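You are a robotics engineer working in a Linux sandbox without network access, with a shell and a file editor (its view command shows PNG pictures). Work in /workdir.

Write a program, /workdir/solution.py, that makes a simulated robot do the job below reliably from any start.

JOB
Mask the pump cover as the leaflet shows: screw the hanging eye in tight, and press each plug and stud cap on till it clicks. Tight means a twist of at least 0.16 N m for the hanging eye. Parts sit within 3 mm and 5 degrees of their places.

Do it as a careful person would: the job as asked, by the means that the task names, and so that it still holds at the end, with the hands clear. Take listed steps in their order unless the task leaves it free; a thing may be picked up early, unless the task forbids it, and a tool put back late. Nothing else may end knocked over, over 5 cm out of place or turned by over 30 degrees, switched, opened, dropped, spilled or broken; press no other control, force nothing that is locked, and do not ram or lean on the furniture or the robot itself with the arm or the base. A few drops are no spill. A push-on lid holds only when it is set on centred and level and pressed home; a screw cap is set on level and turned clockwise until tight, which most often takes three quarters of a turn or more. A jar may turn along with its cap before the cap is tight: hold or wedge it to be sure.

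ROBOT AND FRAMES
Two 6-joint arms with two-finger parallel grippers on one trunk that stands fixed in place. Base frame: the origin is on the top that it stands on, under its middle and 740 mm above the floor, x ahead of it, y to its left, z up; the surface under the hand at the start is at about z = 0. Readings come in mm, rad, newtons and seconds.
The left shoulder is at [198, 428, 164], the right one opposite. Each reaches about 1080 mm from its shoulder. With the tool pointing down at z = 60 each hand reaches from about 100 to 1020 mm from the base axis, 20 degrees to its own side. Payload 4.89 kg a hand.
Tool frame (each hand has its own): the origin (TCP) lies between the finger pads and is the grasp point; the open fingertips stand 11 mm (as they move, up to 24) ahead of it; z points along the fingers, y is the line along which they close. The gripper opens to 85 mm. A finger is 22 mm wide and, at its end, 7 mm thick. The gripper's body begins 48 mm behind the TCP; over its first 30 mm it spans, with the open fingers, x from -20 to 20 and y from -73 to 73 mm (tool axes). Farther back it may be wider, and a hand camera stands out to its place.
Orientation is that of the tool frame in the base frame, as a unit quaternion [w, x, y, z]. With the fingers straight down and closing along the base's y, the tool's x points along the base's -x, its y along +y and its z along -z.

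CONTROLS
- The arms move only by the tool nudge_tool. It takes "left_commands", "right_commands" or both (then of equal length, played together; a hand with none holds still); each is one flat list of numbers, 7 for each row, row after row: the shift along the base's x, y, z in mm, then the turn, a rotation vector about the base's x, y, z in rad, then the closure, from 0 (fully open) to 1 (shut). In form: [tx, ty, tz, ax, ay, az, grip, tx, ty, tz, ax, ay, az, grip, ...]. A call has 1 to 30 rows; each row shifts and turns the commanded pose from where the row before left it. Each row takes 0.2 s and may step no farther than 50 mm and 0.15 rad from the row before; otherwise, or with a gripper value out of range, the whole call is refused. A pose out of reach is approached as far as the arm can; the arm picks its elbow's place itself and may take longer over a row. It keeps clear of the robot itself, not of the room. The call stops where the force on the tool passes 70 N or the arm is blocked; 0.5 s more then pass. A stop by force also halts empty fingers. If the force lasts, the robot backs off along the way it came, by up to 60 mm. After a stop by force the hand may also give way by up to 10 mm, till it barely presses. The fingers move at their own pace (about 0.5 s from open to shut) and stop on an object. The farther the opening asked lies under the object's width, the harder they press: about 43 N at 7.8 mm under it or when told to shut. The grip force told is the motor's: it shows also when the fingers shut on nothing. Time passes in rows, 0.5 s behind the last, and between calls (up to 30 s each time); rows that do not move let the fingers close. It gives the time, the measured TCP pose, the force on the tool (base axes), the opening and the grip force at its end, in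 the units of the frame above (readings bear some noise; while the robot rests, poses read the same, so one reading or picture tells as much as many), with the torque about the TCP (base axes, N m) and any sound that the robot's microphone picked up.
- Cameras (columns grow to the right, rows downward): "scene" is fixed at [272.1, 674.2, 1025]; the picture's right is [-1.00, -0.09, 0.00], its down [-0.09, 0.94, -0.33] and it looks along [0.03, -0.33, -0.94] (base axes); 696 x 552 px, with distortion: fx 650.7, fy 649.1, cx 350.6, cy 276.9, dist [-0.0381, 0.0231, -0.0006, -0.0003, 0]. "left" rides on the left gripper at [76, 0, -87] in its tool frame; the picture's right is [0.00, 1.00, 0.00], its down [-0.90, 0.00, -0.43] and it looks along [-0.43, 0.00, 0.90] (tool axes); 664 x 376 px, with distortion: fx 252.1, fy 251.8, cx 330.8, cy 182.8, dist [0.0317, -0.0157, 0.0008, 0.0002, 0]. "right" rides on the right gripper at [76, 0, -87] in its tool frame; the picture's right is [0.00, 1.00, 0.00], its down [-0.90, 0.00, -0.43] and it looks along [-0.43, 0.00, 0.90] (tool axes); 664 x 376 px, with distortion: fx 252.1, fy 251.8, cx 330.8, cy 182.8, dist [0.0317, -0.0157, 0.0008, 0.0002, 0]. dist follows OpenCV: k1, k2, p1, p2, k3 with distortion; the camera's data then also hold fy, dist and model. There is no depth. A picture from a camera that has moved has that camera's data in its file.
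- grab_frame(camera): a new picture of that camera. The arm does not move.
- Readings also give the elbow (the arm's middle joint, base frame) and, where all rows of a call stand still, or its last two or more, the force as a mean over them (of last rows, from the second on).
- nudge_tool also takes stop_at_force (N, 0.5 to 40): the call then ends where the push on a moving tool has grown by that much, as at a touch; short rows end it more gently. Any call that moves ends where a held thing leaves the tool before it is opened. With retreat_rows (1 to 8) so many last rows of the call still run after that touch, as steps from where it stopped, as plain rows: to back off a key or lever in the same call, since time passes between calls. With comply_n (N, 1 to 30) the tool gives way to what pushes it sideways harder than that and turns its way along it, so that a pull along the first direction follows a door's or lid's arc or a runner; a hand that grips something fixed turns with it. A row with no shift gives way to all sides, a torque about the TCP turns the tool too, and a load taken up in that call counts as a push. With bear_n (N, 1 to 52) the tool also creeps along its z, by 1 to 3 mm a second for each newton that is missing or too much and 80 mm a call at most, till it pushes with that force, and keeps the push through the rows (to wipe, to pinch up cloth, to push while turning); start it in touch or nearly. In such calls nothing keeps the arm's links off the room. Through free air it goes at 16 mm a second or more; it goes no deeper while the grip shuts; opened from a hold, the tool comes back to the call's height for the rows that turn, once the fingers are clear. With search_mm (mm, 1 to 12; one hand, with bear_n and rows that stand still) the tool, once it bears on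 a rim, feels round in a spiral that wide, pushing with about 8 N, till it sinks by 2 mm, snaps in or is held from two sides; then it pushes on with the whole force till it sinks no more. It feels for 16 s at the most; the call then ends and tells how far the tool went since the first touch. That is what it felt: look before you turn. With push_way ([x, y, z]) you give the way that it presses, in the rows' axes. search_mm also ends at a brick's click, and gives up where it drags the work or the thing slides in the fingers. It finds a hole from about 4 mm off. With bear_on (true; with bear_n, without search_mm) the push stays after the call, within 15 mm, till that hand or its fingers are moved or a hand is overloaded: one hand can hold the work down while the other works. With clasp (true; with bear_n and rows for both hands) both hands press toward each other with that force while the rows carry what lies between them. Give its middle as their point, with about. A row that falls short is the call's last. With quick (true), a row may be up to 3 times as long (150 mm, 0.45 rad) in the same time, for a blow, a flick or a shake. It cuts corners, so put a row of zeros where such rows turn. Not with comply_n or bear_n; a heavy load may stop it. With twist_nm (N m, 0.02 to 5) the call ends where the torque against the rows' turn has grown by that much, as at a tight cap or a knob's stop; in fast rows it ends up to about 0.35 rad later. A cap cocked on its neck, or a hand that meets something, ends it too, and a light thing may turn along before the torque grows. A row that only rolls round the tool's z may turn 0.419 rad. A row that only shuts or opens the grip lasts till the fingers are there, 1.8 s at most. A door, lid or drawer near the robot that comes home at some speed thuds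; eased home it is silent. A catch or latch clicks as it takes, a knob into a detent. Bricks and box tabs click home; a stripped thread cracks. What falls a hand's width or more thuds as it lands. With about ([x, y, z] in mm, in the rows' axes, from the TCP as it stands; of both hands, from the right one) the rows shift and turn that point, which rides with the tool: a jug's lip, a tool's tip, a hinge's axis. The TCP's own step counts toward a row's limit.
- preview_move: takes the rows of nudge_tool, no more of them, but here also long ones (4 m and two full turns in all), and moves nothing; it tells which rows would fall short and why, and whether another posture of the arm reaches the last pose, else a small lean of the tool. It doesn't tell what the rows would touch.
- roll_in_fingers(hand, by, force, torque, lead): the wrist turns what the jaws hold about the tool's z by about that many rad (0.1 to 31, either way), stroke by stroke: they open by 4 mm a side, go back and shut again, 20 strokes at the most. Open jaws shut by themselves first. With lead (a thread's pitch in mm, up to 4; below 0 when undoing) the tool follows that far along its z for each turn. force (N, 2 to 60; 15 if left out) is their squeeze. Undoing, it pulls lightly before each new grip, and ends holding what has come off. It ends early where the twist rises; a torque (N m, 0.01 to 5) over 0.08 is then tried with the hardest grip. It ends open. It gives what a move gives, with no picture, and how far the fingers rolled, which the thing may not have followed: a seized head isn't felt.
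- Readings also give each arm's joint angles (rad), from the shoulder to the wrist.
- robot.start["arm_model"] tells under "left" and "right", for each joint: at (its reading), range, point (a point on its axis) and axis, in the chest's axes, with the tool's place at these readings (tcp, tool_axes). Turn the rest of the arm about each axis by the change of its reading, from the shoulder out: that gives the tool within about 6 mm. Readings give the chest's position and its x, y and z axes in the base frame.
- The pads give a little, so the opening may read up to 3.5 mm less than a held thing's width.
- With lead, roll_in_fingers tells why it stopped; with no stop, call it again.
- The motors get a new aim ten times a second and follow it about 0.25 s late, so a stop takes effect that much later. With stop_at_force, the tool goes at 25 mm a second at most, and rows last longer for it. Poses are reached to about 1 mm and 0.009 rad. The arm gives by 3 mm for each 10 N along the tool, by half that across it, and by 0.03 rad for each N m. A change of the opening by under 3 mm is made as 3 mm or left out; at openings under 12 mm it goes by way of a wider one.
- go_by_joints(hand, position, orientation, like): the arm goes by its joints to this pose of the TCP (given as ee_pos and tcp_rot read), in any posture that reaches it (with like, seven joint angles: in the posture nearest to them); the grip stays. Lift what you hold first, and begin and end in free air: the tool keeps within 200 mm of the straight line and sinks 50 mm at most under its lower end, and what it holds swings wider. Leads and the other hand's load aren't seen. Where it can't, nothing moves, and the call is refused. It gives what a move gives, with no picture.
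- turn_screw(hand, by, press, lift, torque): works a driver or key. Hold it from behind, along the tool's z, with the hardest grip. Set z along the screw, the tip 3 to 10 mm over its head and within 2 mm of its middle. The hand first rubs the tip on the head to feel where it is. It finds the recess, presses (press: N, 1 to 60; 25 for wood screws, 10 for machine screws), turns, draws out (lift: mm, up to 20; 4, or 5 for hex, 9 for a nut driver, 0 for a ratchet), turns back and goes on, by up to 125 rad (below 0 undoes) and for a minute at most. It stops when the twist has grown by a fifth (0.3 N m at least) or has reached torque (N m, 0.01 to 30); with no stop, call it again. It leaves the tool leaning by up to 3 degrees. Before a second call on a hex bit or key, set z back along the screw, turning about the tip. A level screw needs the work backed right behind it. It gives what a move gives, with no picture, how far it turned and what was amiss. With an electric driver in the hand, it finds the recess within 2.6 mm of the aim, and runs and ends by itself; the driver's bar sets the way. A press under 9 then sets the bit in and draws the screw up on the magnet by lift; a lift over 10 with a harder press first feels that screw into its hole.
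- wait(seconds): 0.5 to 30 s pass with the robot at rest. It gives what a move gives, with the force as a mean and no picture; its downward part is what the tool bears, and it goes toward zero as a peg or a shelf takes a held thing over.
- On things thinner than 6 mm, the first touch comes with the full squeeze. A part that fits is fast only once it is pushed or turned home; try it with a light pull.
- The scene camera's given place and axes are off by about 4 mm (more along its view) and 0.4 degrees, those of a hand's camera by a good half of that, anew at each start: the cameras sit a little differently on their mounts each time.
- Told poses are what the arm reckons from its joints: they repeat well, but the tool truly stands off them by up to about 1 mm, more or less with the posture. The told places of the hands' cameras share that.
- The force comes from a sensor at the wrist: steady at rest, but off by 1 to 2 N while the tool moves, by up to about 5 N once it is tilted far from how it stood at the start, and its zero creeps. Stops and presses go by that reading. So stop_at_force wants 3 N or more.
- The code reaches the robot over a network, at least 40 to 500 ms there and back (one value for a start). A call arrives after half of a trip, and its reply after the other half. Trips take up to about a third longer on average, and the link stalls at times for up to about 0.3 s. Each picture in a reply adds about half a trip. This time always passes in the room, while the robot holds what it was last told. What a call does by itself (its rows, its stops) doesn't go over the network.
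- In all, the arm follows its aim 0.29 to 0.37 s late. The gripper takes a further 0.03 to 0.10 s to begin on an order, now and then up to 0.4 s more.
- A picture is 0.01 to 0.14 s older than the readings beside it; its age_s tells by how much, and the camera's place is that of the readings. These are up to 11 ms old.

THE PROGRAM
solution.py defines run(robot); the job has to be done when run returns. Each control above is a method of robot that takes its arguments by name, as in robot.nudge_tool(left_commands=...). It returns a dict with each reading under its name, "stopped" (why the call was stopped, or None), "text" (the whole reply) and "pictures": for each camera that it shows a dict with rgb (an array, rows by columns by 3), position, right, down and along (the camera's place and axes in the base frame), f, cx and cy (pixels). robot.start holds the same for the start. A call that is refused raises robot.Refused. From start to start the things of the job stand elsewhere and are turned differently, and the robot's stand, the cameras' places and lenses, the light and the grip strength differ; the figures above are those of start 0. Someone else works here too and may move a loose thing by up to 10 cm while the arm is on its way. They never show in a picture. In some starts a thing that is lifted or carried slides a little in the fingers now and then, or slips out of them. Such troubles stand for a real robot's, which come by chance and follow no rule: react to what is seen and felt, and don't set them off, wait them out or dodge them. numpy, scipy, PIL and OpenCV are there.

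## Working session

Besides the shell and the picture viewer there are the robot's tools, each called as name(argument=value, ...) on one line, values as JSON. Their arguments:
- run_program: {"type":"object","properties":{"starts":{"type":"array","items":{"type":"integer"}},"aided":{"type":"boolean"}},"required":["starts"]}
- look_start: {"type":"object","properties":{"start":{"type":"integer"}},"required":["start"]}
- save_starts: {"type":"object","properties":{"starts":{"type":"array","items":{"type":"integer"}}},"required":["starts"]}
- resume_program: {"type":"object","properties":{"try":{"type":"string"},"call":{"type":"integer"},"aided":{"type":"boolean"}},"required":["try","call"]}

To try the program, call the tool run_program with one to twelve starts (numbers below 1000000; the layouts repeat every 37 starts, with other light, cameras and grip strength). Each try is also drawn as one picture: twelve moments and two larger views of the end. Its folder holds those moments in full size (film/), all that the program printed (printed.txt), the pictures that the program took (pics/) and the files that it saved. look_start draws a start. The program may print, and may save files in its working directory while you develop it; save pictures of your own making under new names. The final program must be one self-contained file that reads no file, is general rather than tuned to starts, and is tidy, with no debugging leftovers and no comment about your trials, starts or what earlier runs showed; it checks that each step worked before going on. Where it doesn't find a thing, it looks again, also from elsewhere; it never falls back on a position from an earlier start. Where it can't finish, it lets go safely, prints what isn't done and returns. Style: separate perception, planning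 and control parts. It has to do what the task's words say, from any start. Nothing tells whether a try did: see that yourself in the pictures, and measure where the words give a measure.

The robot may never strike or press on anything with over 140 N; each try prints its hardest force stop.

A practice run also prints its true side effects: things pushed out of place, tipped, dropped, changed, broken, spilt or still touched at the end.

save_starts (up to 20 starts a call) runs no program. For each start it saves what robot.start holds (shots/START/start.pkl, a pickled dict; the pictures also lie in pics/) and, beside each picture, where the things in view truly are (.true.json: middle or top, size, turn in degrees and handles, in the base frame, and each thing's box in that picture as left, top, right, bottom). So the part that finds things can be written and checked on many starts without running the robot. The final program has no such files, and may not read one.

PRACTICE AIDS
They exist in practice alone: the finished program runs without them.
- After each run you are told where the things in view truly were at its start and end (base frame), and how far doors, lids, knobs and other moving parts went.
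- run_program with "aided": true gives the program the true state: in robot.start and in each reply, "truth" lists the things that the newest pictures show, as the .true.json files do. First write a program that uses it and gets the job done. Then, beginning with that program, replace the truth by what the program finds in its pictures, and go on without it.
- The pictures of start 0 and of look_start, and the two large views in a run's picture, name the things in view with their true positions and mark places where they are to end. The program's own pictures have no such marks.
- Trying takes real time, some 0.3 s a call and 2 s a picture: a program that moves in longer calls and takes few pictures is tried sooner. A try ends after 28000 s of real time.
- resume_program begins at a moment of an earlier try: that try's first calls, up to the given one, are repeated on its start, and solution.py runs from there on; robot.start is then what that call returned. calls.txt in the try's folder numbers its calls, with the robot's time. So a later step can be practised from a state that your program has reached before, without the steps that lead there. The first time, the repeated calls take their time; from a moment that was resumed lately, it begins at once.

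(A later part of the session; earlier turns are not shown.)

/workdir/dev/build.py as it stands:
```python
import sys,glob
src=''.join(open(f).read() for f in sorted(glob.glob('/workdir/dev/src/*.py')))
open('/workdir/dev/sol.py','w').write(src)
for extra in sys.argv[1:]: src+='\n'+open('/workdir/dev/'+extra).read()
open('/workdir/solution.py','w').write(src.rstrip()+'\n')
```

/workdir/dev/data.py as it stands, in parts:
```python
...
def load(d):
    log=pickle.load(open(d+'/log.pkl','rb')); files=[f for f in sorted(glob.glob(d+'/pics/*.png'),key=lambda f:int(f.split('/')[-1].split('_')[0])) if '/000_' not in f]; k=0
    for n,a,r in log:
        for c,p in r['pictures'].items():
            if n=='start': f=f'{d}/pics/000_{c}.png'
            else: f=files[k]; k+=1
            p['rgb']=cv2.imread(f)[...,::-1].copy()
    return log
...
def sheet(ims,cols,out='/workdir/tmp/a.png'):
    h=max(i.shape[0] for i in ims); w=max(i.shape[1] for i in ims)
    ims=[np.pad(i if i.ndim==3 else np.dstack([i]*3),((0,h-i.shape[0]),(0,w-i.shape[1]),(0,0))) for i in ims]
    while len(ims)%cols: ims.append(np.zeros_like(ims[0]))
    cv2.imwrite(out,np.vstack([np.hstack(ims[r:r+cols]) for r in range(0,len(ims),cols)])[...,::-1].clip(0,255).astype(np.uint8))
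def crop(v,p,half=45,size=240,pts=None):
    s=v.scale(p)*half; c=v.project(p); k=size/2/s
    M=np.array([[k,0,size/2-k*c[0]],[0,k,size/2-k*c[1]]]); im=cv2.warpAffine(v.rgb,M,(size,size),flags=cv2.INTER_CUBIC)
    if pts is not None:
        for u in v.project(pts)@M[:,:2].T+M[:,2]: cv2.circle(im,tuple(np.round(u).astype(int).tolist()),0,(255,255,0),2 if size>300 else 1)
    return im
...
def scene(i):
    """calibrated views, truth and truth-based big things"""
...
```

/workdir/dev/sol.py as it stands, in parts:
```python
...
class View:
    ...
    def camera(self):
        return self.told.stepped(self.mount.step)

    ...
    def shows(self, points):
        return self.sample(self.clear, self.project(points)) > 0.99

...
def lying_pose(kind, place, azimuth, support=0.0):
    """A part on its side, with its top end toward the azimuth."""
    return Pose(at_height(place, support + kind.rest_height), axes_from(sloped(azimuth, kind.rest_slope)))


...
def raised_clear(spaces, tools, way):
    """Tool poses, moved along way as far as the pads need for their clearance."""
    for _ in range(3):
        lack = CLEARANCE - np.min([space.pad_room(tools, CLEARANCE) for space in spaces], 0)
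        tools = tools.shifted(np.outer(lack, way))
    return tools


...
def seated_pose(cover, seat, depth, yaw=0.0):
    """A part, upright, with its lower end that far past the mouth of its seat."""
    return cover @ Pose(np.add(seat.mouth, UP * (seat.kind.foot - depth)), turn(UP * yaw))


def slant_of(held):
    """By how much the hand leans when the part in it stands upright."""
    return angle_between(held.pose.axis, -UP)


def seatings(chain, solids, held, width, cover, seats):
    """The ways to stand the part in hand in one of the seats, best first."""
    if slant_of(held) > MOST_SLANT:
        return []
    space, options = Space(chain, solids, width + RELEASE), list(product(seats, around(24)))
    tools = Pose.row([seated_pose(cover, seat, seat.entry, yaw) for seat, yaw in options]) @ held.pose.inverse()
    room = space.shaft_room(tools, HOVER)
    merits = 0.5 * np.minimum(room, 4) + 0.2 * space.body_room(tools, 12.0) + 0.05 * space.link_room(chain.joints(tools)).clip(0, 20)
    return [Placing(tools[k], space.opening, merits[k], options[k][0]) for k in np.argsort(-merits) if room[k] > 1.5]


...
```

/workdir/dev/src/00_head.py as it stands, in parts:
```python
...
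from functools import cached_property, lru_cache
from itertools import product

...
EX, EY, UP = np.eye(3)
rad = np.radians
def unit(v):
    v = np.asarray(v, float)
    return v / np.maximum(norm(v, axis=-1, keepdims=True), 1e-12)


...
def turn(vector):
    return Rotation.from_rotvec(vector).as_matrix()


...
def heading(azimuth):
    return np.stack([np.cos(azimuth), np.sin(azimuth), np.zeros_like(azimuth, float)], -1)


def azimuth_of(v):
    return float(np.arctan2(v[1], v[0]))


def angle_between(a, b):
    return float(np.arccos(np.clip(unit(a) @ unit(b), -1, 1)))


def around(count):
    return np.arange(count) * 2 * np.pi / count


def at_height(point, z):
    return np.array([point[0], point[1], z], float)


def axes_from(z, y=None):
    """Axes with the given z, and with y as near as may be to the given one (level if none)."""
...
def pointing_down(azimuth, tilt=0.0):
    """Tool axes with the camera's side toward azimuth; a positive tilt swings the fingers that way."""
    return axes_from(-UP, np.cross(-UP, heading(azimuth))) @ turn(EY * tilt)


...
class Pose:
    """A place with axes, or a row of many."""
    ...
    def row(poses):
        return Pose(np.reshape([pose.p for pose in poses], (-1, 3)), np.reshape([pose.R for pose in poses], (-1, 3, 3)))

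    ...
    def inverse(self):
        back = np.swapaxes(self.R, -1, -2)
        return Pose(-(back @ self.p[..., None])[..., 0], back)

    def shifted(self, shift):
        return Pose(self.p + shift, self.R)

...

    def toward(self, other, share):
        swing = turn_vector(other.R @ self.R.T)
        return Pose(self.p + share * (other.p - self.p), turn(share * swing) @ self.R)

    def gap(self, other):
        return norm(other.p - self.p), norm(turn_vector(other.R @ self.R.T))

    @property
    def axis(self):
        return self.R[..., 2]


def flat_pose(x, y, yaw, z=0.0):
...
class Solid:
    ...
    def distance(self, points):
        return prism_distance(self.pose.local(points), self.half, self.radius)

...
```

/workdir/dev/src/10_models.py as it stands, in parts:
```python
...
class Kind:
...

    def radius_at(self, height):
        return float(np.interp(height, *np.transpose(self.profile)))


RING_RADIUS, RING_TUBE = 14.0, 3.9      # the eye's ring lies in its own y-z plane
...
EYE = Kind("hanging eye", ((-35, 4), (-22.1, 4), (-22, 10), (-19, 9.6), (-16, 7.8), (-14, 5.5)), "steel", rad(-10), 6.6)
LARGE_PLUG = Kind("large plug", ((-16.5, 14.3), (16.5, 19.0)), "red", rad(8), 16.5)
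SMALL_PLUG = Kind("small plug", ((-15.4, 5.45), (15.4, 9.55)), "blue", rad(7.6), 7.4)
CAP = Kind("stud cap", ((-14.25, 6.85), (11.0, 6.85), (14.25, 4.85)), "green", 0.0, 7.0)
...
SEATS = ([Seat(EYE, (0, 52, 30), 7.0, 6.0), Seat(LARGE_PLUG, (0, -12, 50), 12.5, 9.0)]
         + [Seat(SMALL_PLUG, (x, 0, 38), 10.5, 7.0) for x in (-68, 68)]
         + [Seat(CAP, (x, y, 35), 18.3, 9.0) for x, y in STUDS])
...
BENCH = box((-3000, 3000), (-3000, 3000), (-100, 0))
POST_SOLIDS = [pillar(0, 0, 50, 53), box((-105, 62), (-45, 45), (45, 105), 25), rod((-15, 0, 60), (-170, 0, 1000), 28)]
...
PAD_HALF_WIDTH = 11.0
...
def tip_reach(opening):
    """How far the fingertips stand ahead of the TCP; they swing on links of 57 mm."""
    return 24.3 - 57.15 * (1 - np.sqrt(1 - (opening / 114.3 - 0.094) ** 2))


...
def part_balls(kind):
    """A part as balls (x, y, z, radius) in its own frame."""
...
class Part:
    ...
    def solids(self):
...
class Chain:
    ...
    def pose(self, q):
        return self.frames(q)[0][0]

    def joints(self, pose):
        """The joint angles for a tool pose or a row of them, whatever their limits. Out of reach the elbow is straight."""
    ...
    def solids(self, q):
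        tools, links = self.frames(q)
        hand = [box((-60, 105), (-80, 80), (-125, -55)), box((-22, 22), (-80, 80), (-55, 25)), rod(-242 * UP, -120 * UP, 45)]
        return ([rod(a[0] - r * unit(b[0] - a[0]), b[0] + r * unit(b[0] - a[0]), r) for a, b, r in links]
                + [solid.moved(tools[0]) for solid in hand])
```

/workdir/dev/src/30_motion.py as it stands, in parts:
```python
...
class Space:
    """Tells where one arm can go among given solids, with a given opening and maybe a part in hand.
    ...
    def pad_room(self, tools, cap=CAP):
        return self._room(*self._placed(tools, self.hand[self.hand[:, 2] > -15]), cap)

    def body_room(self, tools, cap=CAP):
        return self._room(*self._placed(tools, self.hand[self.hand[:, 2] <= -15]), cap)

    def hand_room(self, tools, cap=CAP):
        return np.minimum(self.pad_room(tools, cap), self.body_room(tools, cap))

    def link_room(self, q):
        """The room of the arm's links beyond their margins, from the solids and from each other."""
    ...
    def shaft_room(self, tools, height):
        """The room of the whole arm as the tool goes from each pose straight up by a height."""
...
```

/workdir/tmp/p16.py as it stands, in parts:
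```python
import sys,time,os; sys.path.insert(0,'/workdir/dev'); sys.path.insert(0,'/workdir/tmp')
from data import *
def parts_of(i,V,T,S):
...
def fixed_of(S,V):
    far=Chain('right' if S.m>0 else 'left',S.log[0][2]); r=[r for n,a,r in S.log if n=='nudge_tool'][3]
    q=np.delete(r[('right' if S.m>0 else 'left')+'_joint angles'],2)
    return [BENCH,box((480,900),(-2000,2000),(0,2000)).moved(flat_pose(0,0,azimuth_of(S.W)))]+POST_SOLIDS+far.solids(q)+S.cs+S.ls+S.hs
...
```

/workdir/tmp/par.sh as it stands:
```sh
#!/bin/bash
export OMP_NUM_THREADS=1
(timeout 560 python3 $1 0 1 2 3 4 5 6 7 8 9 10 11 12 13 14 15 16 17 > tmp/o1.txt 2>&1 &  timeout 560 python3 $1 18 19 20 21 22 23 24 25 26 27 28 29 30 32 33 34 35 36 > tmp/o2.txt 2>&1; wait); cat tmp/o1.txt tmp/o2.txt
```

```bash
cd /workdir; export OMP_NUM_THREADS=1; cat > tmp/p17.py <<'E'
import sys; sys.path.insert(0,'/workdir/dev'); sys.path.insert(0,'/workdir/tmp')
from p16 import *
ims=[]
for i,ks in [(0,[2]),(2,[0]),(3,[0]),(8,[3]),(15,[0]),(17,[1]),(19,[0]),(22,[0]),(27,[2,3]),(34,[2]),(36,[7]),(15,[4]),(20,[0])]:
    V,T,S=scene(i); P=parts_of(i,V,T,S); fx=fixed_of(S,V)
    for k in ks:
        p=P[k]; c=p.pose.p
        b=part_balls(p.kind); W=p.pose(b[:,:3]); d=lambda L:min((s.distance(W)-b[:,3]).min() for s in L)
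        print(i,p.kind.name,'uv',c@S.U//1,c@S.W//1,'z %.1f'%c[2],'base %.0f'%norm((c-S.chain.shoulder)[:2]),'post %.0f'%d(POST_SOLIDS),'hold %.0f'%d(S.hs),'cover %.0f'%d(S.cs),'leaf %.0f'%d(S.ls),'others %.0f'%d([s for q in P if q is not p for s in q.solids()]),'slope %.0f'%np.degrees(np.arcsin(p.pose.axis[2])))
        v=min([v for v in V if v.shows(c[None])[0]],key=lambda v:norm(v.camera.p-c))
        im=crop(v,c,90,300).copy(); cv2.putText(im,f'{i}',(5,20),0,.7,(255,255,0),2); ims.append(im)
sheet(ims,5)
E
python3 tmp/p17.py
```

```text
0 small plug uv 427.0 -156.0 z 7.4 base 132 post 386 hold 101 cover 60 leaf 346 others 189 slope 8
2 hanging eye uv 491.0 -42.0 z 6.6 base 262 post 414 hold 1 cover 42 leaf 246 others 88 slope -10
3 hanging eye uv 625.0 -201.0 z 6.6 base 291 post 564 hold 2 cover 176 leaf 418 others 201 slope -10
8 small plug uv 370.0 -124.0 z 7.4 base 135 post 322 hold 161 cover 87 leaf 346 others 56 slope 8
15 hanging eye uv 656.0 117.0 z 6.6 base 489 post 584 hold 0 cover 138 leaf 110 others 130 slope -10
17 small plug uv 374.0 -114.0 z 7.4 base 146 post 320 hold 191 cover 89 leaf 376 others 150 slope 8
19 hanging eye uv 662.0 -4.0 z 6.6 base 409 post 581 hold -1 cover 234 leaf 223 others 96 slope -10
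22 hanging eye uv 41.0 190.0 z 15.5 base 535 post 101 hold 1 cover 190 leaf 185 others 55 slope 15
27 small plug uv 281.0 -95.0 z 7.4 base 170 post 231 hold 103 cover 54 leaf 315 others 60 slope 8
27 small plug uv 218.0 -160.0 z 7.4 base 154 post 206 hold 122 cover 121 leaf 371 others 61 slope 8
34 small plug uv 363.0 -124.0 z 7.4 base 134 post 313 hold 180 cover 91 leaf 317 others 96 slope 8
36 stud cap uv 164.0 116.0 z 7.0 base 410 post 127 hold 3 cover 70 leaf 179 others 9 slope 0
15 stud cap uv 441.0 -99.0 z 7.0 base 186 post 377 hold 121 cover 15 leaf 296 others 66 slope 0
20 hanging eye uv 523.0 -69.0 z 6.6 base 261 post 448 hold 14 cover 63 leaf 236 others 73 slope -10
```

View /workdir/tmp/a.png

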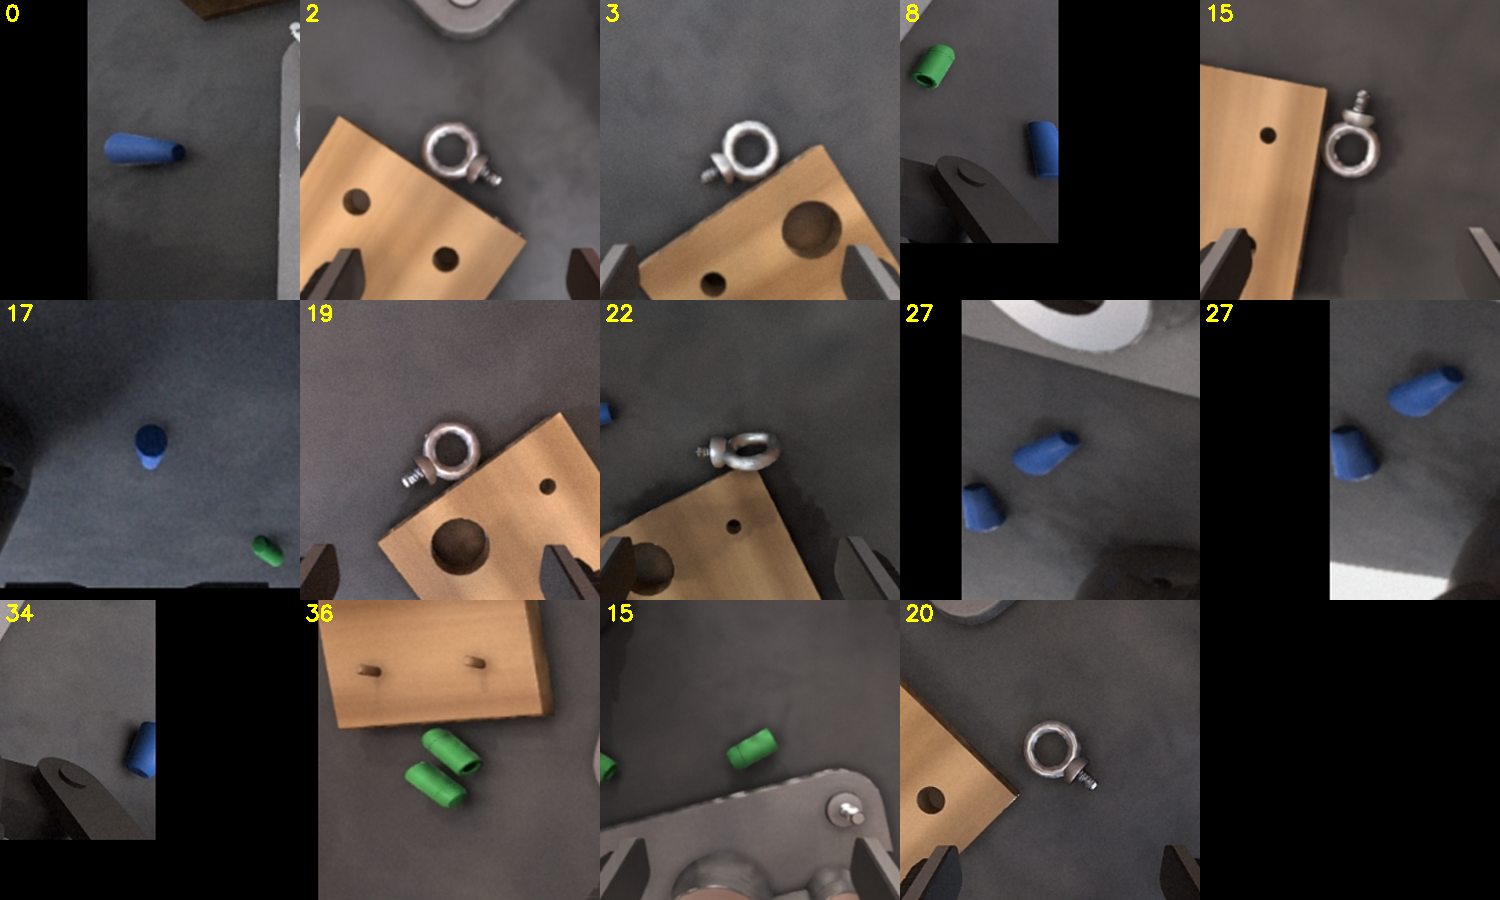

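```bash
cd /workdir; export OMP_NUM_THREADS=1; cat > tmp/p18.py <<'E'
import sys; sys.path.insert(0,'/workdir/dev'); sys.path.insert(0,'/workdir/tmp')
from p16 import *
for i,ks in [(0,[2]),(8,[3]),(17,[1]),(27,[2,3]),(34,[2])]:
    V,T,S=scene(i); P=parts_of(i,V,T,S); fx=fixed_of(S,V); sp=Space(S.chain,fx,30)
    for k in ks:
        p=P[k]; c=p.pose.p; inward=azimuth_of(S.chain.shoulder-c)
        print(i,'axis rel. inward %.0f'%((np.degrees(azimuth_of(p.pose.axis)-inward)+90)%180-90))
        for t in (-50,-39,-24,-12,0,12,24,39,50):
            o=f'{t:4d} '
            for a in range(-180,180,15):
                R=pointing_down(inward+rad(a),rad(t)); tool=Pose.row([Pose(c+UP*3-R@[0,0,20],R)]); q=S.chain.joints(tool)
                l=sp.link_room(q)[0]; h=sp.body_room(tool)[0]
                o+='   X' if l==-100 else '   h' if h<1 and l>0 else f'{l:4.0f}'
            print(o)
E
python3 tmp/p18.py
```

```text
0 axis rel. inward -57
 -50    h   h   X   X   X   X   X   X   X   X   X   X   X   X   X   X   X   X   X  -8   h   h   h   h
 -39   23  17  11   X   X   X   X   X   X   X   X   X   X   X   X   X   X   X   X   X  -1   h   h  17
 -24   -2 -10 -20 -34   X   X   X   X   X   X   X   X   X   X   X   X   X   X   X   X   X   X -12  -2
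 -12    X   X   X   X   X   X   X   X   X   X   X   X   X   X   X   X   X   X   X   X   X   X   X   X
   0    X   X   X   X   X   X   X   X   X   X   X   X   X   X   X   X   X   X   X   X   X   X   X   X
  12    X   X   X   X   X   X   X   X   X   X   X   X   X   X   X   X   X   X   X   X   X   X   X   X
  24    X   X   X   X   X   X   X   X   X   X -19 -27 -38 -49 -63 -79 -98   X   X   X   X   X   X   X
  39    X   X   X   X   X   X   X   X  -5   3  11   9   2  -7 -21 -37 -58 -84-112   X   X   X   X   X
  50    X   X   X   X   X   X   X -22 -12   h  12   h  25  19   9  -8 -29 -55 -86   X   X   X   X   X
8 axis rel. inward -43
 -50    h   h   h   h   h  -6   X   X   X   X   X   X   X   X   X   X   X   X   X   X   X   X   X   h
 -39   25   h   h   8   2   X   X   X   X   X   X   X   X   X   X   X   X   X   X   X   X   X  14   h
 -24    1   1  -9   X   X   X   X   X   X   X   X   X   X   X   X   X   X   X   X   X   X -31 -18  -7
 -12    X   X   X   X   X   X   X   X   X   X   X   X   X   X   X   X   X   X   X   X   X   X   X   X
   0    X   X   X   X   X   X   X   X   X   X   X   X   X   X   X   X   X   X   X   X   X   X   X   X
  12    X   X   X   X   X   X   X   X   X   X   X   X   X   X   X   X   X   X   X   X   X   X   X   X
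  24    X   X   X   X   X   X   X   X -95 -76 -60 -47 -35 -25 -16   X   X   X   X   X   X   X   X   X
  39    X   X   X   X   X   X-111 -81 -56 -35 -18  -5   5  12  14   3  -5   X   X   X   X   X   X   X
  50    X   X   X   X   X   X -85 -53 -27  -5  12  21  25   h   h   1 -12 -22   X   X   X   X   X   X
17 axis rel. inward 87
 -50    h   h   h   h   h   h   X   X   X   X   X   X   X   X   X   X   X   X   X   X   X   X   X   h
 -39   25   h   h  19   h   X   X   X   X   X   X   X   X   X   X   X   X   X   X   X   X   X  24   h
 -24   13  11   1 -13   X   X   X   X   X   X   X   X   X   X   X   X   X   X   X   X   X   X  -6   4
 -12    X   X   X   X   X   X   X   X   X   X   X   X   X   X   X   X   X   X   X   X   X   X   X   X
   0    X   X   X   X   X   X   X   X   X   X   X   X   X   X   X   X   X   X   X   X   X   X   X   X
  12    X   X   X   X   X   X   X   X   X   X   X   X   X   X   X   X   X   X   X   X   X   X   X   X
  24    X   X   X   X   X   X   X   X -83 -65 -49 -36 -24 -14  -5 -13   X   X   X   X   X   X   X   X
  39    X   X   X   X   X   X-103 -72 -46 -24  -7   6  16  23  15   4  -5   X   X   X   X   X   X   X
  50    X   X   X   X   X   X -77 -45 -17   5  23  25  25   h   h   0 -13 -23   X   X   X   X   X   X
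27 axis rel. inward -68
 -50    h   h   h   h   h   h -12   X   X   X   X   X   X   X   X   X   X   X   X   X   X   X   X   h
 -39   25  25  25  25  24  -0   X   X   X   X   X   X   X   X   X   X   X   X -38   X   X   X   X   h
 -24   25  25  21   7 -12   X   X   X   X   X   X   X   X   X   X   X   X   X   X -32   X   X  19  25
 -12  -13   X   X   X   X   X   X   X   X   X   X   X   X   X   X   X   X   X   X   X   X   X -14 -12
   0    X   X   X   X   X   X   X   X   X   X   X   X   X   X   X   X   X   X   X   X   X   X   X   X
  12    X   X   X   X   X   X   X   X   X   X -56 -44 -32   X   X   X   X   X   X   X   X   X   X   X
  24    X   X   X   X   X   X   X -78 -57 -39 -24 -11   0  10  19   7 -12   X   X   X   X   X   X   X
  39    X   X   X   X   X   X -80 -48 -22  -1  17  25  25  25  17   4  -5  -7   X   X   X   X   X   X
  50    X   X   X   X   X -98 -58 -24   h   h   h   h  25  25  16   0 -14 -24 -23   X   X   X   X   X
27 axis rel. inward -54
 -50  -13 -21   h   h   h   h   X   X   X   X   X   X   X   X   X   X   X   X   X   X   X   X   X   h
 -39   24  17  25  25  19 -11   X   X   X   X   X   X   X   X   X   X   X   X   X   X   X   X  25  25
 -24   21  18   9  -6   X   X   X   X   X   X   X   X   X   X   X   X   X   X   X   X   X   X   2  13
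 -12    X   X   X   X   X   X   X   X   X   X   X   X   X   X   X   X   X   X   X   X   X   X   X   X
   0    X   X   X   X   X   X   X   X   X   X   X   X   X   X   X   X   X   X   X   X   X   X   X   X
  12    X   X   X   X   X   X   X   X   X   X   X   X   X   X   X   X   X   X   X   X   X   X   X   X
  24    X   X   X   X   X   X   X -96 -75 -56 -41 -27 -16  -6   3  -6   X   X   X   X   X   X   X   X
  39    X   X   X   X   X   X -96 -64 -38 -16   1  14  24  17  16   4  -5 -11   X   X   X   X   X   X
  50    X   X   X   X   X-108 -71 -38 -10  13  25  14 -13 -21  15   0 -13 -23   X   X   X   X   X   X
34 axis rel. inward -77
 -50    h   h   h   h   h  -7   X   X   X   X   X   X   X   X   X   X   X   X   X   X   X   X   X   h
 -39    h   h   h   h   h   X   X   X   X   X   X   X   X   X   X   X   X   X   X   X   X   X  12   h
 -24   -0  -1 -10   X   X   X   X   X   X   X   X   X   X   X   X   X   X   X   X   X   X -32 -19  -8
 -12    X   X   X   X   X   X   X   X   X   X   X   X   X   X   X   X   X   X   X   X   X   X   X   X
   0    X   X   X   X   X   X   X   X   X   X   X   X   X   X   X   X   X   X   X   X   X   X   X   X
  12    X   X   X   X   X   X   X   X   X   X   X   X   X   X   X   X   X   X   X   X   X   X   X   X
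  24    X   X   X   X   X   X   X   X -96 -78 -62 -48 -36 -26 -17   X   X   X   X   X   X   X   X   X
  39    X   X   X   X   X   X-111 -83 -57 -36 -19  -6   4  10  12   3  -5   X   X   X   X   X   X   X
  50    X   X   X   X   X   X -85 -54 -28  -6  11  20  25   h   h   1 -12 -22   X   X   X   X   X   X
```

```bash
cd /workdir; cat tmp/p1.py tmp/p2.py dev/x_preview.py; ls runs | tail -5; ls runs/019_start36 2>/dev/null | head; python3 - <<'E'
import pickle,glob
d=sorted(glob.glob('/workdir/runs/01[6-9]_start*'))[-1]
log=pickle.load(open(d+'/log.pkl','rb'))
print(d); print(log[3][2]['text']); print(log[3][2].keys())
print([r for n,a,r in log if n=='grab_frame'][0].keys())
print([r for n,a,r in log if n=='grab_frame'][0]['truth'][:2])
E
grep -h -i "heard" -r runs/007*/printed.txt runs/012*/printed.txt | head -5
```

```text
import sys,time; sys.path.insert(0,'/workdir/dev')
from data import *
def err(P,t,per=360,off=0):
    return norm(P.p[:2]-t['centre'][:2]), (np.degrees(azimuth_of(P.R[:,0]))-t['yaw']-off+per/2)%per-per/2
for i in map(int,sys.argv[1:]) if sys.argv[1:] else IDS:
    log,V,T=data(i); m=1 if V[0].side=='left' else -1; U,W=unit([1,m,0]),unit([1,-m,0]); V=V[:5]; t0=time.time()
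    s,P=find_cover(V,np.array([u*U+v*W for u in range(100,700,4) for v in range(-200,200,4)])); o=f'{i} cover {s:.2f} %.1f %.1f'%err(P,named(T,'pump cover')[0],90)+f' {time.time()-t0:.1f}s'; t0=time.time()
    s,P=find_leaflet(V,np.array([u*U+v*W for u in range(100,700,16) for v in range(100,340,12)]),W); t=named(T,'leaflet')[0]
    o+=f' | leaflet {s:.2f} {P.local(t["centre"])[:2]} %.1f'%err(P,t,180)[1]+f' {time.time()-t0:.1f}s'; t0=time.time()
    seeds=thinned([p for p in blob_places(shades_of(V,'wood',[x.moved(P) for x in LEAFLET_SOLIDS]),16,6000) if -200<p@U<900 and -340<p@W<350],25)
    for n,pat,per in (('plug block',block_pattern,360),('peg board',board_pattern,90)):
        s,P=find_holder(V,pat,seeds); o+=f' | {n} {s:.2f} %.1f %.1f'%err(P,named(T,n)[0],per); seeds=[p for p in seeds if norm(p-P.p)>60]
    print(o,len(seeds),f'{time.time()-t0:.1f}s',flush=True)
import sys,time; sys.path.insert(0,'/workdir/dev')
from data import *
def err(P,t,per=360,off=0):
    return np.r_[P.p[:2]-t['centre'][:2], P.p[2],(np.degrees(azimuth_of(P.R[:,0]))-t['yaw']-off+per/2)%per-per/2]
C={}
for i in map(int,sys.argv[1:]) if sys.argv[1:] else IDS:
    log,V,T=data(i); m=1 if V[0].side=='left' else -1; U,W=unit([1,m,0]),unit([1,-m,0]); t0=time.time()
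    s,P=find_cover(V[:5],np.array([u*U+v*W for u in range(100,700,4) for v in range(-200,200,4)]))
    mt=V[0].mount
    f=calibrate(V[:9],P)
    C[i]=(f.pose,mt.step)
    single=[fit_cover([v],f.pose,(2,1.5,1)) for v in V[5:9]]
    print(i,f'{f.support:.2f}',f.seen,err(f.pose,named(T,'pump cover')[0],90),mt.step[:3],np.degrees(mt.step[3:]),np.array([g.pose.gap(f.pose)[0] for g in single]),np.array([g.support for g in single]),f'{time.time()-t0:.1f}s',flush=True)
pickle.dump({k:(p.p,p.R,s) for k,(p,s) in C.items()},open('/workdir/tmp/cal.pkl','wb'))
def run(robot):
    link=Link(robot); L=Arm(link,'left'); R=Arm(link,'right')
    q=R.joints; sp=Space(R.chain,[BENCH],85)
    R.move(R.pose.shifted(UP*(400-R.pose.p[2])))
    R.follow([R.joints,np.array([q[0],-.55,1.45,.9,np.pi/2,q[5]])]); print(R.joints,R.pose.p)
    L.follow([L.joints,L.chain.joints(Pose(np.array([330,230,250.]),pointing_down(rad(135))))])
    rng=np.random.default_rng(1); sp=Space(L.chain,[BENCH],30); sp2=Space(L.chain,[BENCH]+POST_SOLIDS,30)
    L.set_opening(30); n=0
    while n<110:
        post=n>=70
        c=(heading(rng.uniform(-1,2))*rng.uniform(40,160) if post else np.array([60,420,0])+heading(rng.uniform(-1.8,.3))*rng.uniform(100,260))+UP*rng.uniform(30,100)
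        P=Pose(c,pointing_down(rng.uniform(0,7),rng.uniform(-.9,.9))); q=L.chain.joints(P)
        if q is None or not L.chain.allowed(q)[0]: continue
        pl,ax,li=L.chain.frames(q); lr=sp.link_room(pl,ax,li)[0]; hr=sp2.hand_room(pl,ax)[0]
        if post and not (-25<hr<15 and lr>10): continue
        if not post and not (-35<lr<20 and hr>0): continue
        try: W=sp.route(L.joints,L.chain.joints(P.shifted(UP*0)),5)
        except Failure: W=[L.joints,q]
        poses=[L.chain.pose(a+t*(b-a)) for a,b in zip(W,W[1:]) for t in np.linspace(0,1,9)]
        rows=[float(x) for a,b in zip(poses,poses[1:]) for x in (*(b.p-a.p),*turn_vector(b.R@a.R.T),.65)]
        r=robot.preview_move(left_commands=rows); n+=1
        print('post' if post else 'self',round(hr if post else lr),len(poses)-1,r['text'][:230].replace('\n',' | '), list(r.keys()) if n==1 else '')
019_start32
019_start33
019_start34
019_start35
019_start36
calls.txt
film
film.png
log.pkl
pics
printed.txt
solution.py
/workdir/runs/019_start36
time: 6.7
left_ee_pos: [524.7, 437.1, 289.0]
left_tcp_rot: [-0.206, 0.373, 0.901, 0.083]
left_ft_force: [0.5, -0.4, 0.1]
left_moment: [0.06, 0.01, 0.04]
left_gripper_width: 85.2
left_grip_force: 0.1
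left_joint angles: [-0.145, 0.096, 0.0, 1.607, 1.422, 1.923, -0.88]
left_elbow: [101.1, 419.0, 587.0]
right_ee_pos: [75.6, -215.3, 637.1]
right_tcp_rot: [-0.002, -0.048, 0.999, -0.001]
right_ft_force: [0.0, -0.2, -0.3]
right_moment: [0.04, 0.01, 0.0]
right_gripper_width: 85.2
right_grip_force: 0.0
right_joint angles: [0.78, -0.4, 0.0, 1.0, 0.597, 1.569, 0.686]
right_elbow: [-62.1, -531.0, 556.0]
left joints allow a turn about the tool's z of: [2.094, -3.84]
chest position: [-0.2, 0.1, 164.0]
chest axes: [[1.0, -0.0001, 0.0], [0.0001, 1.0, 0.0], [0.0, 0.0, 1.0]]
dict_keys(['stopped', 'text', 'time', 'left_ee_pos', 'left_tcp_rot', 'left_ft_force', 'left_moment', 'left_gripper_width', 'left_grip_force', 'left_joint angles', 'left_elbow', 'right_ee_pos', 'right_tcp_rot', 'right_ft_force', 'right_moment', 'right_gripper_width', 'right_grip_force', 'right_joint angles', 'right_elbow', "left joints allow a turn about the tool's z of", 'chest position', 'chest axes', 'truth', 'pictures'])
dict_keys(['stopped', 'text', 'taken', 'truth', 'pictures'])
[{'name': 'pump cover', 'centre': [293.0, 218.0, 25.0], 'size': [220.0, 150.0, 50.0], 'yaw': -139.0, 'tilt': 0, 'foot_top_z': [0.0, 50.0]}, {'name': 'large plug', 'centre': [445.0, 550.0, 17.0], 'size': [38.0, 38.0, 33.0], 'yaw': 52.0, 'tilt': 0, 'foot_top_z': [0.0, 33.0]}]
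  press [288.9 240.7  80.9] cmd [288.758 241.707  72.5  ] F [-6.7 -2.3 23.8] w 0.0 26.8 ['heard: snap']
  press [317.2 287.5  67.8] F [-8.   0.  27.5] M [0.15, 0.16, 0.01] w 0.0 ['heard: snap']
  in [341.4 198.   83.1] F [-5.8  2.8 15.5] M [-0.03, 0.09, 0.01] w 37.4 ['heard: snap']
```

```bash
cd /workdir; export OMP_NUM_THREADS=1; cat > dev/src/32_plan.py <<'E'
# ======================================================================================
# Planning: grasps, and places for the part in hand
# ======================================================================================

CLEARANCE = 1.2     # that the fingers keep from what a part rests on
HOVER = 45.0        # above a grasp or a place; the hand comes and goes straight up and down by this much
RELEASE = 10.0      # by how much the fingers open to let go
MOST_SLANT = rad(70)
TILTS = rad([0, 12, 24, 32, 39, 45, 50])
GRIP_HEIGHTS = {LARGE_PLUG: (12,), SMALL_PLUG: (9, 12), CAP: (3, 6.5)}


@dataclass(frozen=True, eq=False)
class Pinch:
    """A line through a part along which the pads can hold it, and the pieces of it that they must miss."""
    point: np.ndarray
    across: np.ndarray
    width: float
    merit: float = 0.0
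    avoid: tuple = ()


@dataclass(frozen=True, eq=False)
class Grasp:
    tool: Pose
    held: Part      # with its pose in the tool frame
    width: float
    opening: float
    merit: float


@dataclass(frozen=True, eq=False)
class Placing:
    tool: Pose
    opening: float
    merit: float
    seat: Seat = None   # None for a place on the bench


def true_pinches(part):
    """Pinches that keep a part as it lies and leave its lower end free."""
    kind, pose = part.kind, part.pose
    if kind is EYE:
        shank, highest = tuple(part.solids()[1:]), unit(UP - pose.R[:, 0] * pose.R[2, 0])
        found = [Pinch(pose.p, pose.R @ [0, np.cos(swing), np.sin(swing)], kind.girth, -3 * abs(swing), shank)
                 for swing in rad([0, -22, 22, -45, 45])]
        found += [Pinch(pose.p + 7 * highest, pose.R[:, 0], 2 * RING_TUBE, 1, shank)]
    else:
        standing = abs(pose.axis[2]) > 0.95
        lines = unit(np.cross(heading(around(24)[:12]) if standing else UP[None], pose.axis))
        found = [Pinch(pose(UP * height), line, kind.girth) for line in lines for height in GRIP_HEIGHTS[kind]]
    return [pinch for pinch in found if abs(pinch.across[2]) < 0.65]


def makeshift_pinches(part):
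    """Level pinches that do to lift a part out of a tight place, though it may turn in them."""
    kind, pose = part.kind, part.pose
    middle, way = pose(UP * (kind.top - kind.foot) / 2), azimuth_of(pose.axis)
    length = (kind.top + kind.foot) * norm(pose.axis[:2])
    if kind is EYE:
        lowest = min(pose(UP * RING_RADIUS)[2], pose(-UP * kind.foot)[2])
        return [Pinch(at_height(middle, lowest), heading(way + skew), length + 2, -4 * abs(skew)) for skew in rad([0, -12, 12])]
    return [Pinch(middle + shift * pose.axis, heading(way + np.pi / 2), kind.girth) for shift in (0, -5, -10)] + [
        Pinch(middle, heading(way + skew), length * np.cos(skew) + kind.girth * abs(np.sin(skew)), -1 - abs(np.sin(2 * skew)))
        for skew in rad(np.arange(-75, 76, 15))]


def raised_clear(spaces, tools, way):
    """Tool poses, moved along way as far as the pads need for their clearance."""
    for _ in range(3):
        lack = CLEARANCE - np.min([space.pad_room(tools, CLEARANCE) for space in spaces], 0)
        tools = tools.shifted(np.outer(lack, way))
    return tools


def grasps(chain, solids, part, pinches):
    """The grasps at these pinches that have room among the solids, best first."""
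    found = []
    for pinch, gap in product(pinches, (6.0, 3.0)):
        opened, shut = (Space(chain, solids + list(pinch.avoid), pinch.width + 2 * more) for more in (gap, 0))
        tip, down = tip_reach(pinch.width), unit(pinch.across * pinch.across[2] - UP)
        turns = [axes_from(down, side * pinch.across) @ turn(EY * tilt) for side in (-1, 1) for tilt in np.r_[TILTS, -TILTS[1:]]]
        tools = Pose.row([Pose(pinch.point - axes @ [x, 0, tip - 8], axes) for axes in turns for x in (0, -3, 3, -6, 6)])
        tools = raised_clear([opened, shut], tools, -down)
        x, _, z = (tools.inverse() @ Pose(pinch.point)).p.T
        overlap = np.minimum(PAD_HALF_WIDTH - np.abs(x), tip - z)
        free = np.minimum(opened.hand_room(tools, CLEARANCE), shut.hand_room(tools, CLEARANCE)) > CLEARANCE - 0.3
        merits = np.where(free & (overlap > 2.5), np.minimum(overlap, 4) + 0.15 * overlap, -np.inf).reshape(len(turns), -1)
        tools, merits = tools[merits.argmax(1) + np.arange(len(turns)) * merits.shape[1]], merits.max(1)
        merits += pinch.merit + 0.4 * gap + 0.2 * opened.body_room(tools, 10.0) - 0.5 * np.arccos(-tools.axis[:, 2].clip(-1, 1))
        merits += 0.08 * opened.link_room(chain.joints(tools)).clip(0, 15)
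        for k in np.flatnonzero(np.isfinite(merits) & (opened.shaft_room(tools, HOVER) > CLEARANCE - 0.3)):
            held = replace(part, pose=tools[k].inverse() @ part.pose)
            found.append(Grasp(tools[k], held, pinch.width, opened.opening, merits[k]))
    return sorted(found, key=lambda grasp: -grasp.merit)


def seated_pose(cover, seat, depth, yaw=0.0):
    """A part, upright, with its lower end that far past the mouth of its seat."""
    return cover @ Pose(np.add(seat.mouth, UP * (seat.kind.foot - depth)), turn(UP * yaw))


def slant_of(held):
    """By how much the hand leans when the part in it stands upright."""
    return angle_between(held.pose.axis, -UP)


def seatings(chain, solids, held, width, cover, seats):
    """The ways to stand the part in hand in one of the seats, best first."""
    space, options = Space(chain, solids, width + RELEASE), list(product(seats, around(24)))
    tools = Pose.row([seated_pose(cover, seat, seat.entry, yaw) for seat, yaw in options]) @ held.pose.inverse()
    room = space.shaft_room(tools, HOVER)
    merits = 0.5 * np.minimum(room, 4) + 0.2 * space.body_room(tools, 12.0) + 0.05 * space.link_room(chain.joints(tools)).clip(0, 20)
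    return [Placing(tools[k], space.opening, merits[k], options[k][0]) for k in np.argsort(-merits) if room[k] > 1.5]


def direct_grasps(chain, solids, candidates, cover, seats):
    """Those of the grasps from which the part can be stood in a seat, rated with that in mind, best first."""
    found = []
    for grasp in [grasp for grasp in candidates if slant_of(grasp.held) <= MOST_SLANT][:24]:
        placings = seatings(chain, solids, grasp.held, grasp.width, cover, seats)
        if placings:
            ease = placings[0].merit + 0.04 * min(len(placings), 12) - 2 * max(slant_of(grasp.held) - 1, 0)
            found.append(replace(grasp, merit=grasp.merit + ease))
    return sorted(found, key=lambda grasp: -grasp.merit)


def layings(chain, solids, held, width, spots):
    """Ways to put the part in hand down at one of the spots, with how it then rests; the first spots first."""
    kind, space, bare = held.kind, Space(chain, solids, width + RELEASE), Space(chain, [BENCH], width + RELEASE)
    rests = [lying_pose(kind, np.zeros(3), 0.0) @ Pose(np.zeros(3), turn(UP * spin)) for spin in around(2 if kind is EYE else 72)]
    rests = Pose.row(rests + [Pose(UP * kind.foot)] * (kind is LARGE_PLUG))
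    tools = rests @ held.pose.inverse()
    falls = np.maximum(CLEARANCE - bare.hand_room(tools), 0)
    best = np.argmin(falls + 10 * tools.axis[:, 2] + 10 * np.abs(tools.R[:, 2, 1]) - 10 * rests.axis[:, 2])
    for spot in spots if falls[best] < 20 else []:
        shifts = Pose.row([Pose(at_height(spot, 0), turn(UP * yaw)) for yaw in around(12)])
        there = shifts @ tools[best].shifted(UP * falls[best])
        roomy = (space.shaft_room(there, HOVER) > CLEARANCE - 0.3) & (space.link_room(chain.joints(there)) > 10)
        for k in np.flatnonzero(roomy):
            yield Placing(there[k], space.opening, -falls[best]), Part(kind, shifts[k] @ rests[best])


def best_laying(chain, solids, held, width, spots, cover, seats):
    """The laying after which the part is best taken to a seat; None if it cannot be laid down."""
    rated = []
    for placing, part in islice(layings(chain, solids, held, width, spots), 40):
        after = direct_grasps(chain, solids, grasps(chain, solids, part, true_pinches(part)[:2])[:30], cover, seats)
        rated.append(replace(placing, merit=placing.merit + (after[0].merit if after else -10)))
        if sum(placing.merit > 0 for placing in rated) == 6:
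            break
    return max(rated, key=lambda placing: placing.merit, default=None)


def pressings(chain, solids, top):
    """Tool poses with the middle of the shut fingertips on a point, best first; they lean only where they must."""
    options = list(product(rad([0, 8, -8, 16, -16, 24, -24]), around(24)))
    axes = np.array([pointing_down(azimuth, tilt) for tilt, azimuth in options])
    tools, space = Pose(top - axes[:, :, 2] * tip_reach(0), axes), Space(chain, solids, 0)
    room = np.minimum(space.shaft_room(tools.shifted(-3 * UP), HOVER), space.link_room(chain.joints(tools)))
    merits = 0.1 * np.minimum(room, 10) - 10 * np.abs(np.array(options)[:, 0])
    return [Placing(tools[k], 0.0, merits[k]) for k in np.argsort(-merits) if room[k] > 1.5]
E
python3 - <<'E'
import re
p='/workdir/dev/src/00_head.py'; s=open(p).read(); s=s.replace("from itertools import product","from itertools import islice, product"); open(p,'w').write(s)
p='/workdir/dev/src/10_models.py'; s=open(p).read()
s=s.replace('''    def radius_at(self''','''    @property
    def girth(self):
        return 2 * (self.top if self is EYE else max(radius for _, radius in self.profile))

    def radius_at(self''',1); open(p,'w').write(s)
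E
python3 dev/build.py
cat > tmp/p19.py <<'E'
import sys; sys.path.insert(0,'/workdir/dev'); sys.path.insert(0,'/workdir/tmp')
from p16 import *
for i in map(int,sys.argv[1:]):
    V,T,S=scene(i); P=parts_of(i,V,T,S); fx=fixed_of(S,V); o=f'{i}:'
    for p in P:
        so=fx+[s for q in P if q is not p for s in q.solids()]
        if not grasps(S.chain,so,p,true_pinches(p)):
            G=grasps(S.chain,so,p,makeshift_pinches(p)); o+=f' {p.kind.colour}:{len(G)}'+(f'/{G[0].merit:.1f}' if G else '')
    o+=' | press'
    for seat in SEATS:
        so=fx+[s for t in SEATS if t is not seat and SEATS.index(t)<=(SEATS.index(seat) if seat.kind in(EYE,LARGE_PLUG) else 3 if seat.kind is SMALL_PLUG else 8) for s in Part(t.kind,seated_pose(S.cover,t,t.depth)).solids()]
        pl=pressings(S.chain,so,seated_pose(S.cover,seat,seat.depth)(UP*seat.kind.top)); 
        o+=f' {np.degrees(np.arccos(-pl[0].tool.axis[2].clip(-1,1))):.0f}' if pl else ' -'
        if seat.kind is EYE:
            sp=Space(S.chain,so,50); c=S.cover(np.array([0,52,52+tip_reach(8)])); tl=Pose.row([Pose(c,pointing_down(a)) for a in around(24)]); r=sp.room(S.chain.joints(tl))
            o+='['+''.join('#' if x>1 else '.' for x in r)+']'
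        if seat.kind is not LARGE_PLUG:
            part=Part(seat.kind,lying_pose(seat.kind,np.array([450,400*S.m,0]),0.)); n=[]
            G=grasps(S.chain,[BENCH],part,true_pinches(part)[:1]); G+=grasps(S.chain,[BENCH],pp:=Part(seat.kind,lying_pose(seat.kind,np.array([450,400*S.m,0]),np.pi)),true_pinches(pp)[:1])
            g=min([g for g in G if g.tool.R[2,0]>0 and abs(np.arccos(-g.tool.R[2,2])-rad(45))<.03],key=lambda g:slant_of(g.held))
            o+=f'({len(seatings(S.chain,so,g.held,g.width,S.cover,[seat]))})'
    print(o,flush=True)
E
tmp/par.sh tmp/p19.py
```

```text
0: blue:34/8.1 | press 0[#######################.](3) 0 0(10) 0(10) 0(2) 0(10) 8(5) 0(7)
1: green:46/8.7 | press 0[######################.#](10) 0 0(12) 0(10) 0(6) 0(5) 0(6) 0(4)
2: steel:0 | press 0[######################.#](5) 0 0(13) 0(14) 0(4) 0(7) 0(5) 0(10)
3: steel:12/9.0 green:108/8.8 green:28/8.4 | press 0[.########.......########](5) 0 0(11) 0(12) 0(8) 0(5) 0(8) 0(3)
4: | press 0[#.######################](4) 0 0(10) 0(11) 8(5) 0(8) 0(2) 0(7)
5: | press 0[#######################.](5) 0 0(13) 0(14) 0(4) 0(7) 0(6) 0(9)
6: | press 0[#.######################](4) 0 0(10) 0(10) 8(5) 0(9) 0(3) 0(10)
7: | press 0[#######################.](6) 0 0(9) 0(10) 0(2) 0(7) 0(5) 0(9)
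8: blue:32/7.9 | press 0[#.######################](4) 0 0(11) 0(13) 0(6) 0(9) 0(4) 0(9)
9: green:6/9.3 | press 0[.#######################](5) 8 0(7) 0(7) 16(1) 0(9) 8(6) 0(7)
10: green:70/8.6 | press 0[#.######################](5) 0 0(11) 0(13) 0(6) 0(9) 0(4) 0(7)
11: | press 0[.####...........#....###](6) 0 0(11) 16(4) 0(11) 0(8) 16(3) -(1)
12: | press 0[#######################.](6) 0 0(13) 0(11) 0(4) 0(9) 0(6) 0(11)
13: green:27/7.8 | press 0[#######################.](5) 0 0(9) 0(10) 0(2) 0(10) 0(5) 0(8)
14: | press 24[........................](4) 8 0(7) 8(9) 0(10) 16(1) 0(9) 24(5)
15: steel:12/9.0 green:41/8.7 green:28/7.6 | press 0[.######################.](4) 0 0(11) 0(10) 0(4) 0(11) 8(4) 0(7)
16: | press 0[#######################.](3) 0 0(7) 0(10) 0(4) 0(6) 0(4) 0(7)
17: blue:49/8.9 green:398/10.5 | press 0[#.######################](6) 0 0(13) 0(14) 0(5) 0(10) 0(5) 0(11)
18: | press 0[#######################.](4) 0 0(11) 0(10) 0(4) 0(6) 8(4) 0(7)
19: steel:10/9.0 | press 0[######################.#](8) 0 0(11) 0(6) 0(5) 0(6) 8(1) 0(5)
20: green:2/6.9 | press 0[#######################.](3) 0 0(10) 0(13) 0(6) 0(5) 0(4) 0(7)
21: | press 0[######################.#](9) 0 0(12) 0(8) 0(7) 0(6) 0(3) 0(6)
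22: steel:104/10.4 green:107/9.5 | press 0[#..#####################](8) 0 0(13) 0(12) 0(6) 0(10) 0(3) 0(10)
23: | press 0[#######################.](4) 0 0(11) 0(12) 0(3) 0(7) 0(5) 0(9)
24: | press 0[#.######################](6) 0 8(5) 0(13) 24(2) 8(3) 0(8) 0(9)
25: | press 0[#######################.](5) 0 0(12) 0(11) 0(4) 0(8) 0(6) 0(7)
26: green:98/9.5 | press 0[#..#####################](5) 0 0(13) 0(14) 0(6) 0(10) 0(5) 0(7)
27: blue:84/9.0 blue:80/8.9 green:73/8.6 | press 0[#.######################](4) 0 0(12) 0(13) 0(6) 0(9) 0(4) 0(11)
28: | press 0[######################.#](10) 0 0(11) 0(8) 0(5) 0(7) 0(3) 8(5)
29: | press 0[#.######################](5) 0 0(11) 0(13) 0(6) 0(11) 0(4) 0(8)
30: | press 0[#.######################](5) 0 8(7) 0(14) 16(6) 16(1) 0(9) 0(9)
32: green:42/9.0 | press 0[#######################.](6) 0 0(12) 0(12) 0(3) 0(8) 0(5) 0(10)
33: green:72/9.5 | press 0[#######################.](5) 0 0(13) 0(11) 0(4) 0(11) 0(6) 0(11)
34: blue:31/8.7 | press 0[#..#####################](4) 0 0(12) 0(13) 0(5) 0(9) 0(4) 0(7)
35: | press 0[##.#####################](9) 0 0(8) 0(12) 0(1) 0(5) 0(6) 0(6)
36: green:141/9.5 green:11/7.1 | press 0[#######################.](7) 0 0(12) 0(13) 0(4) 0(9) 0(5) 0(10)
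```

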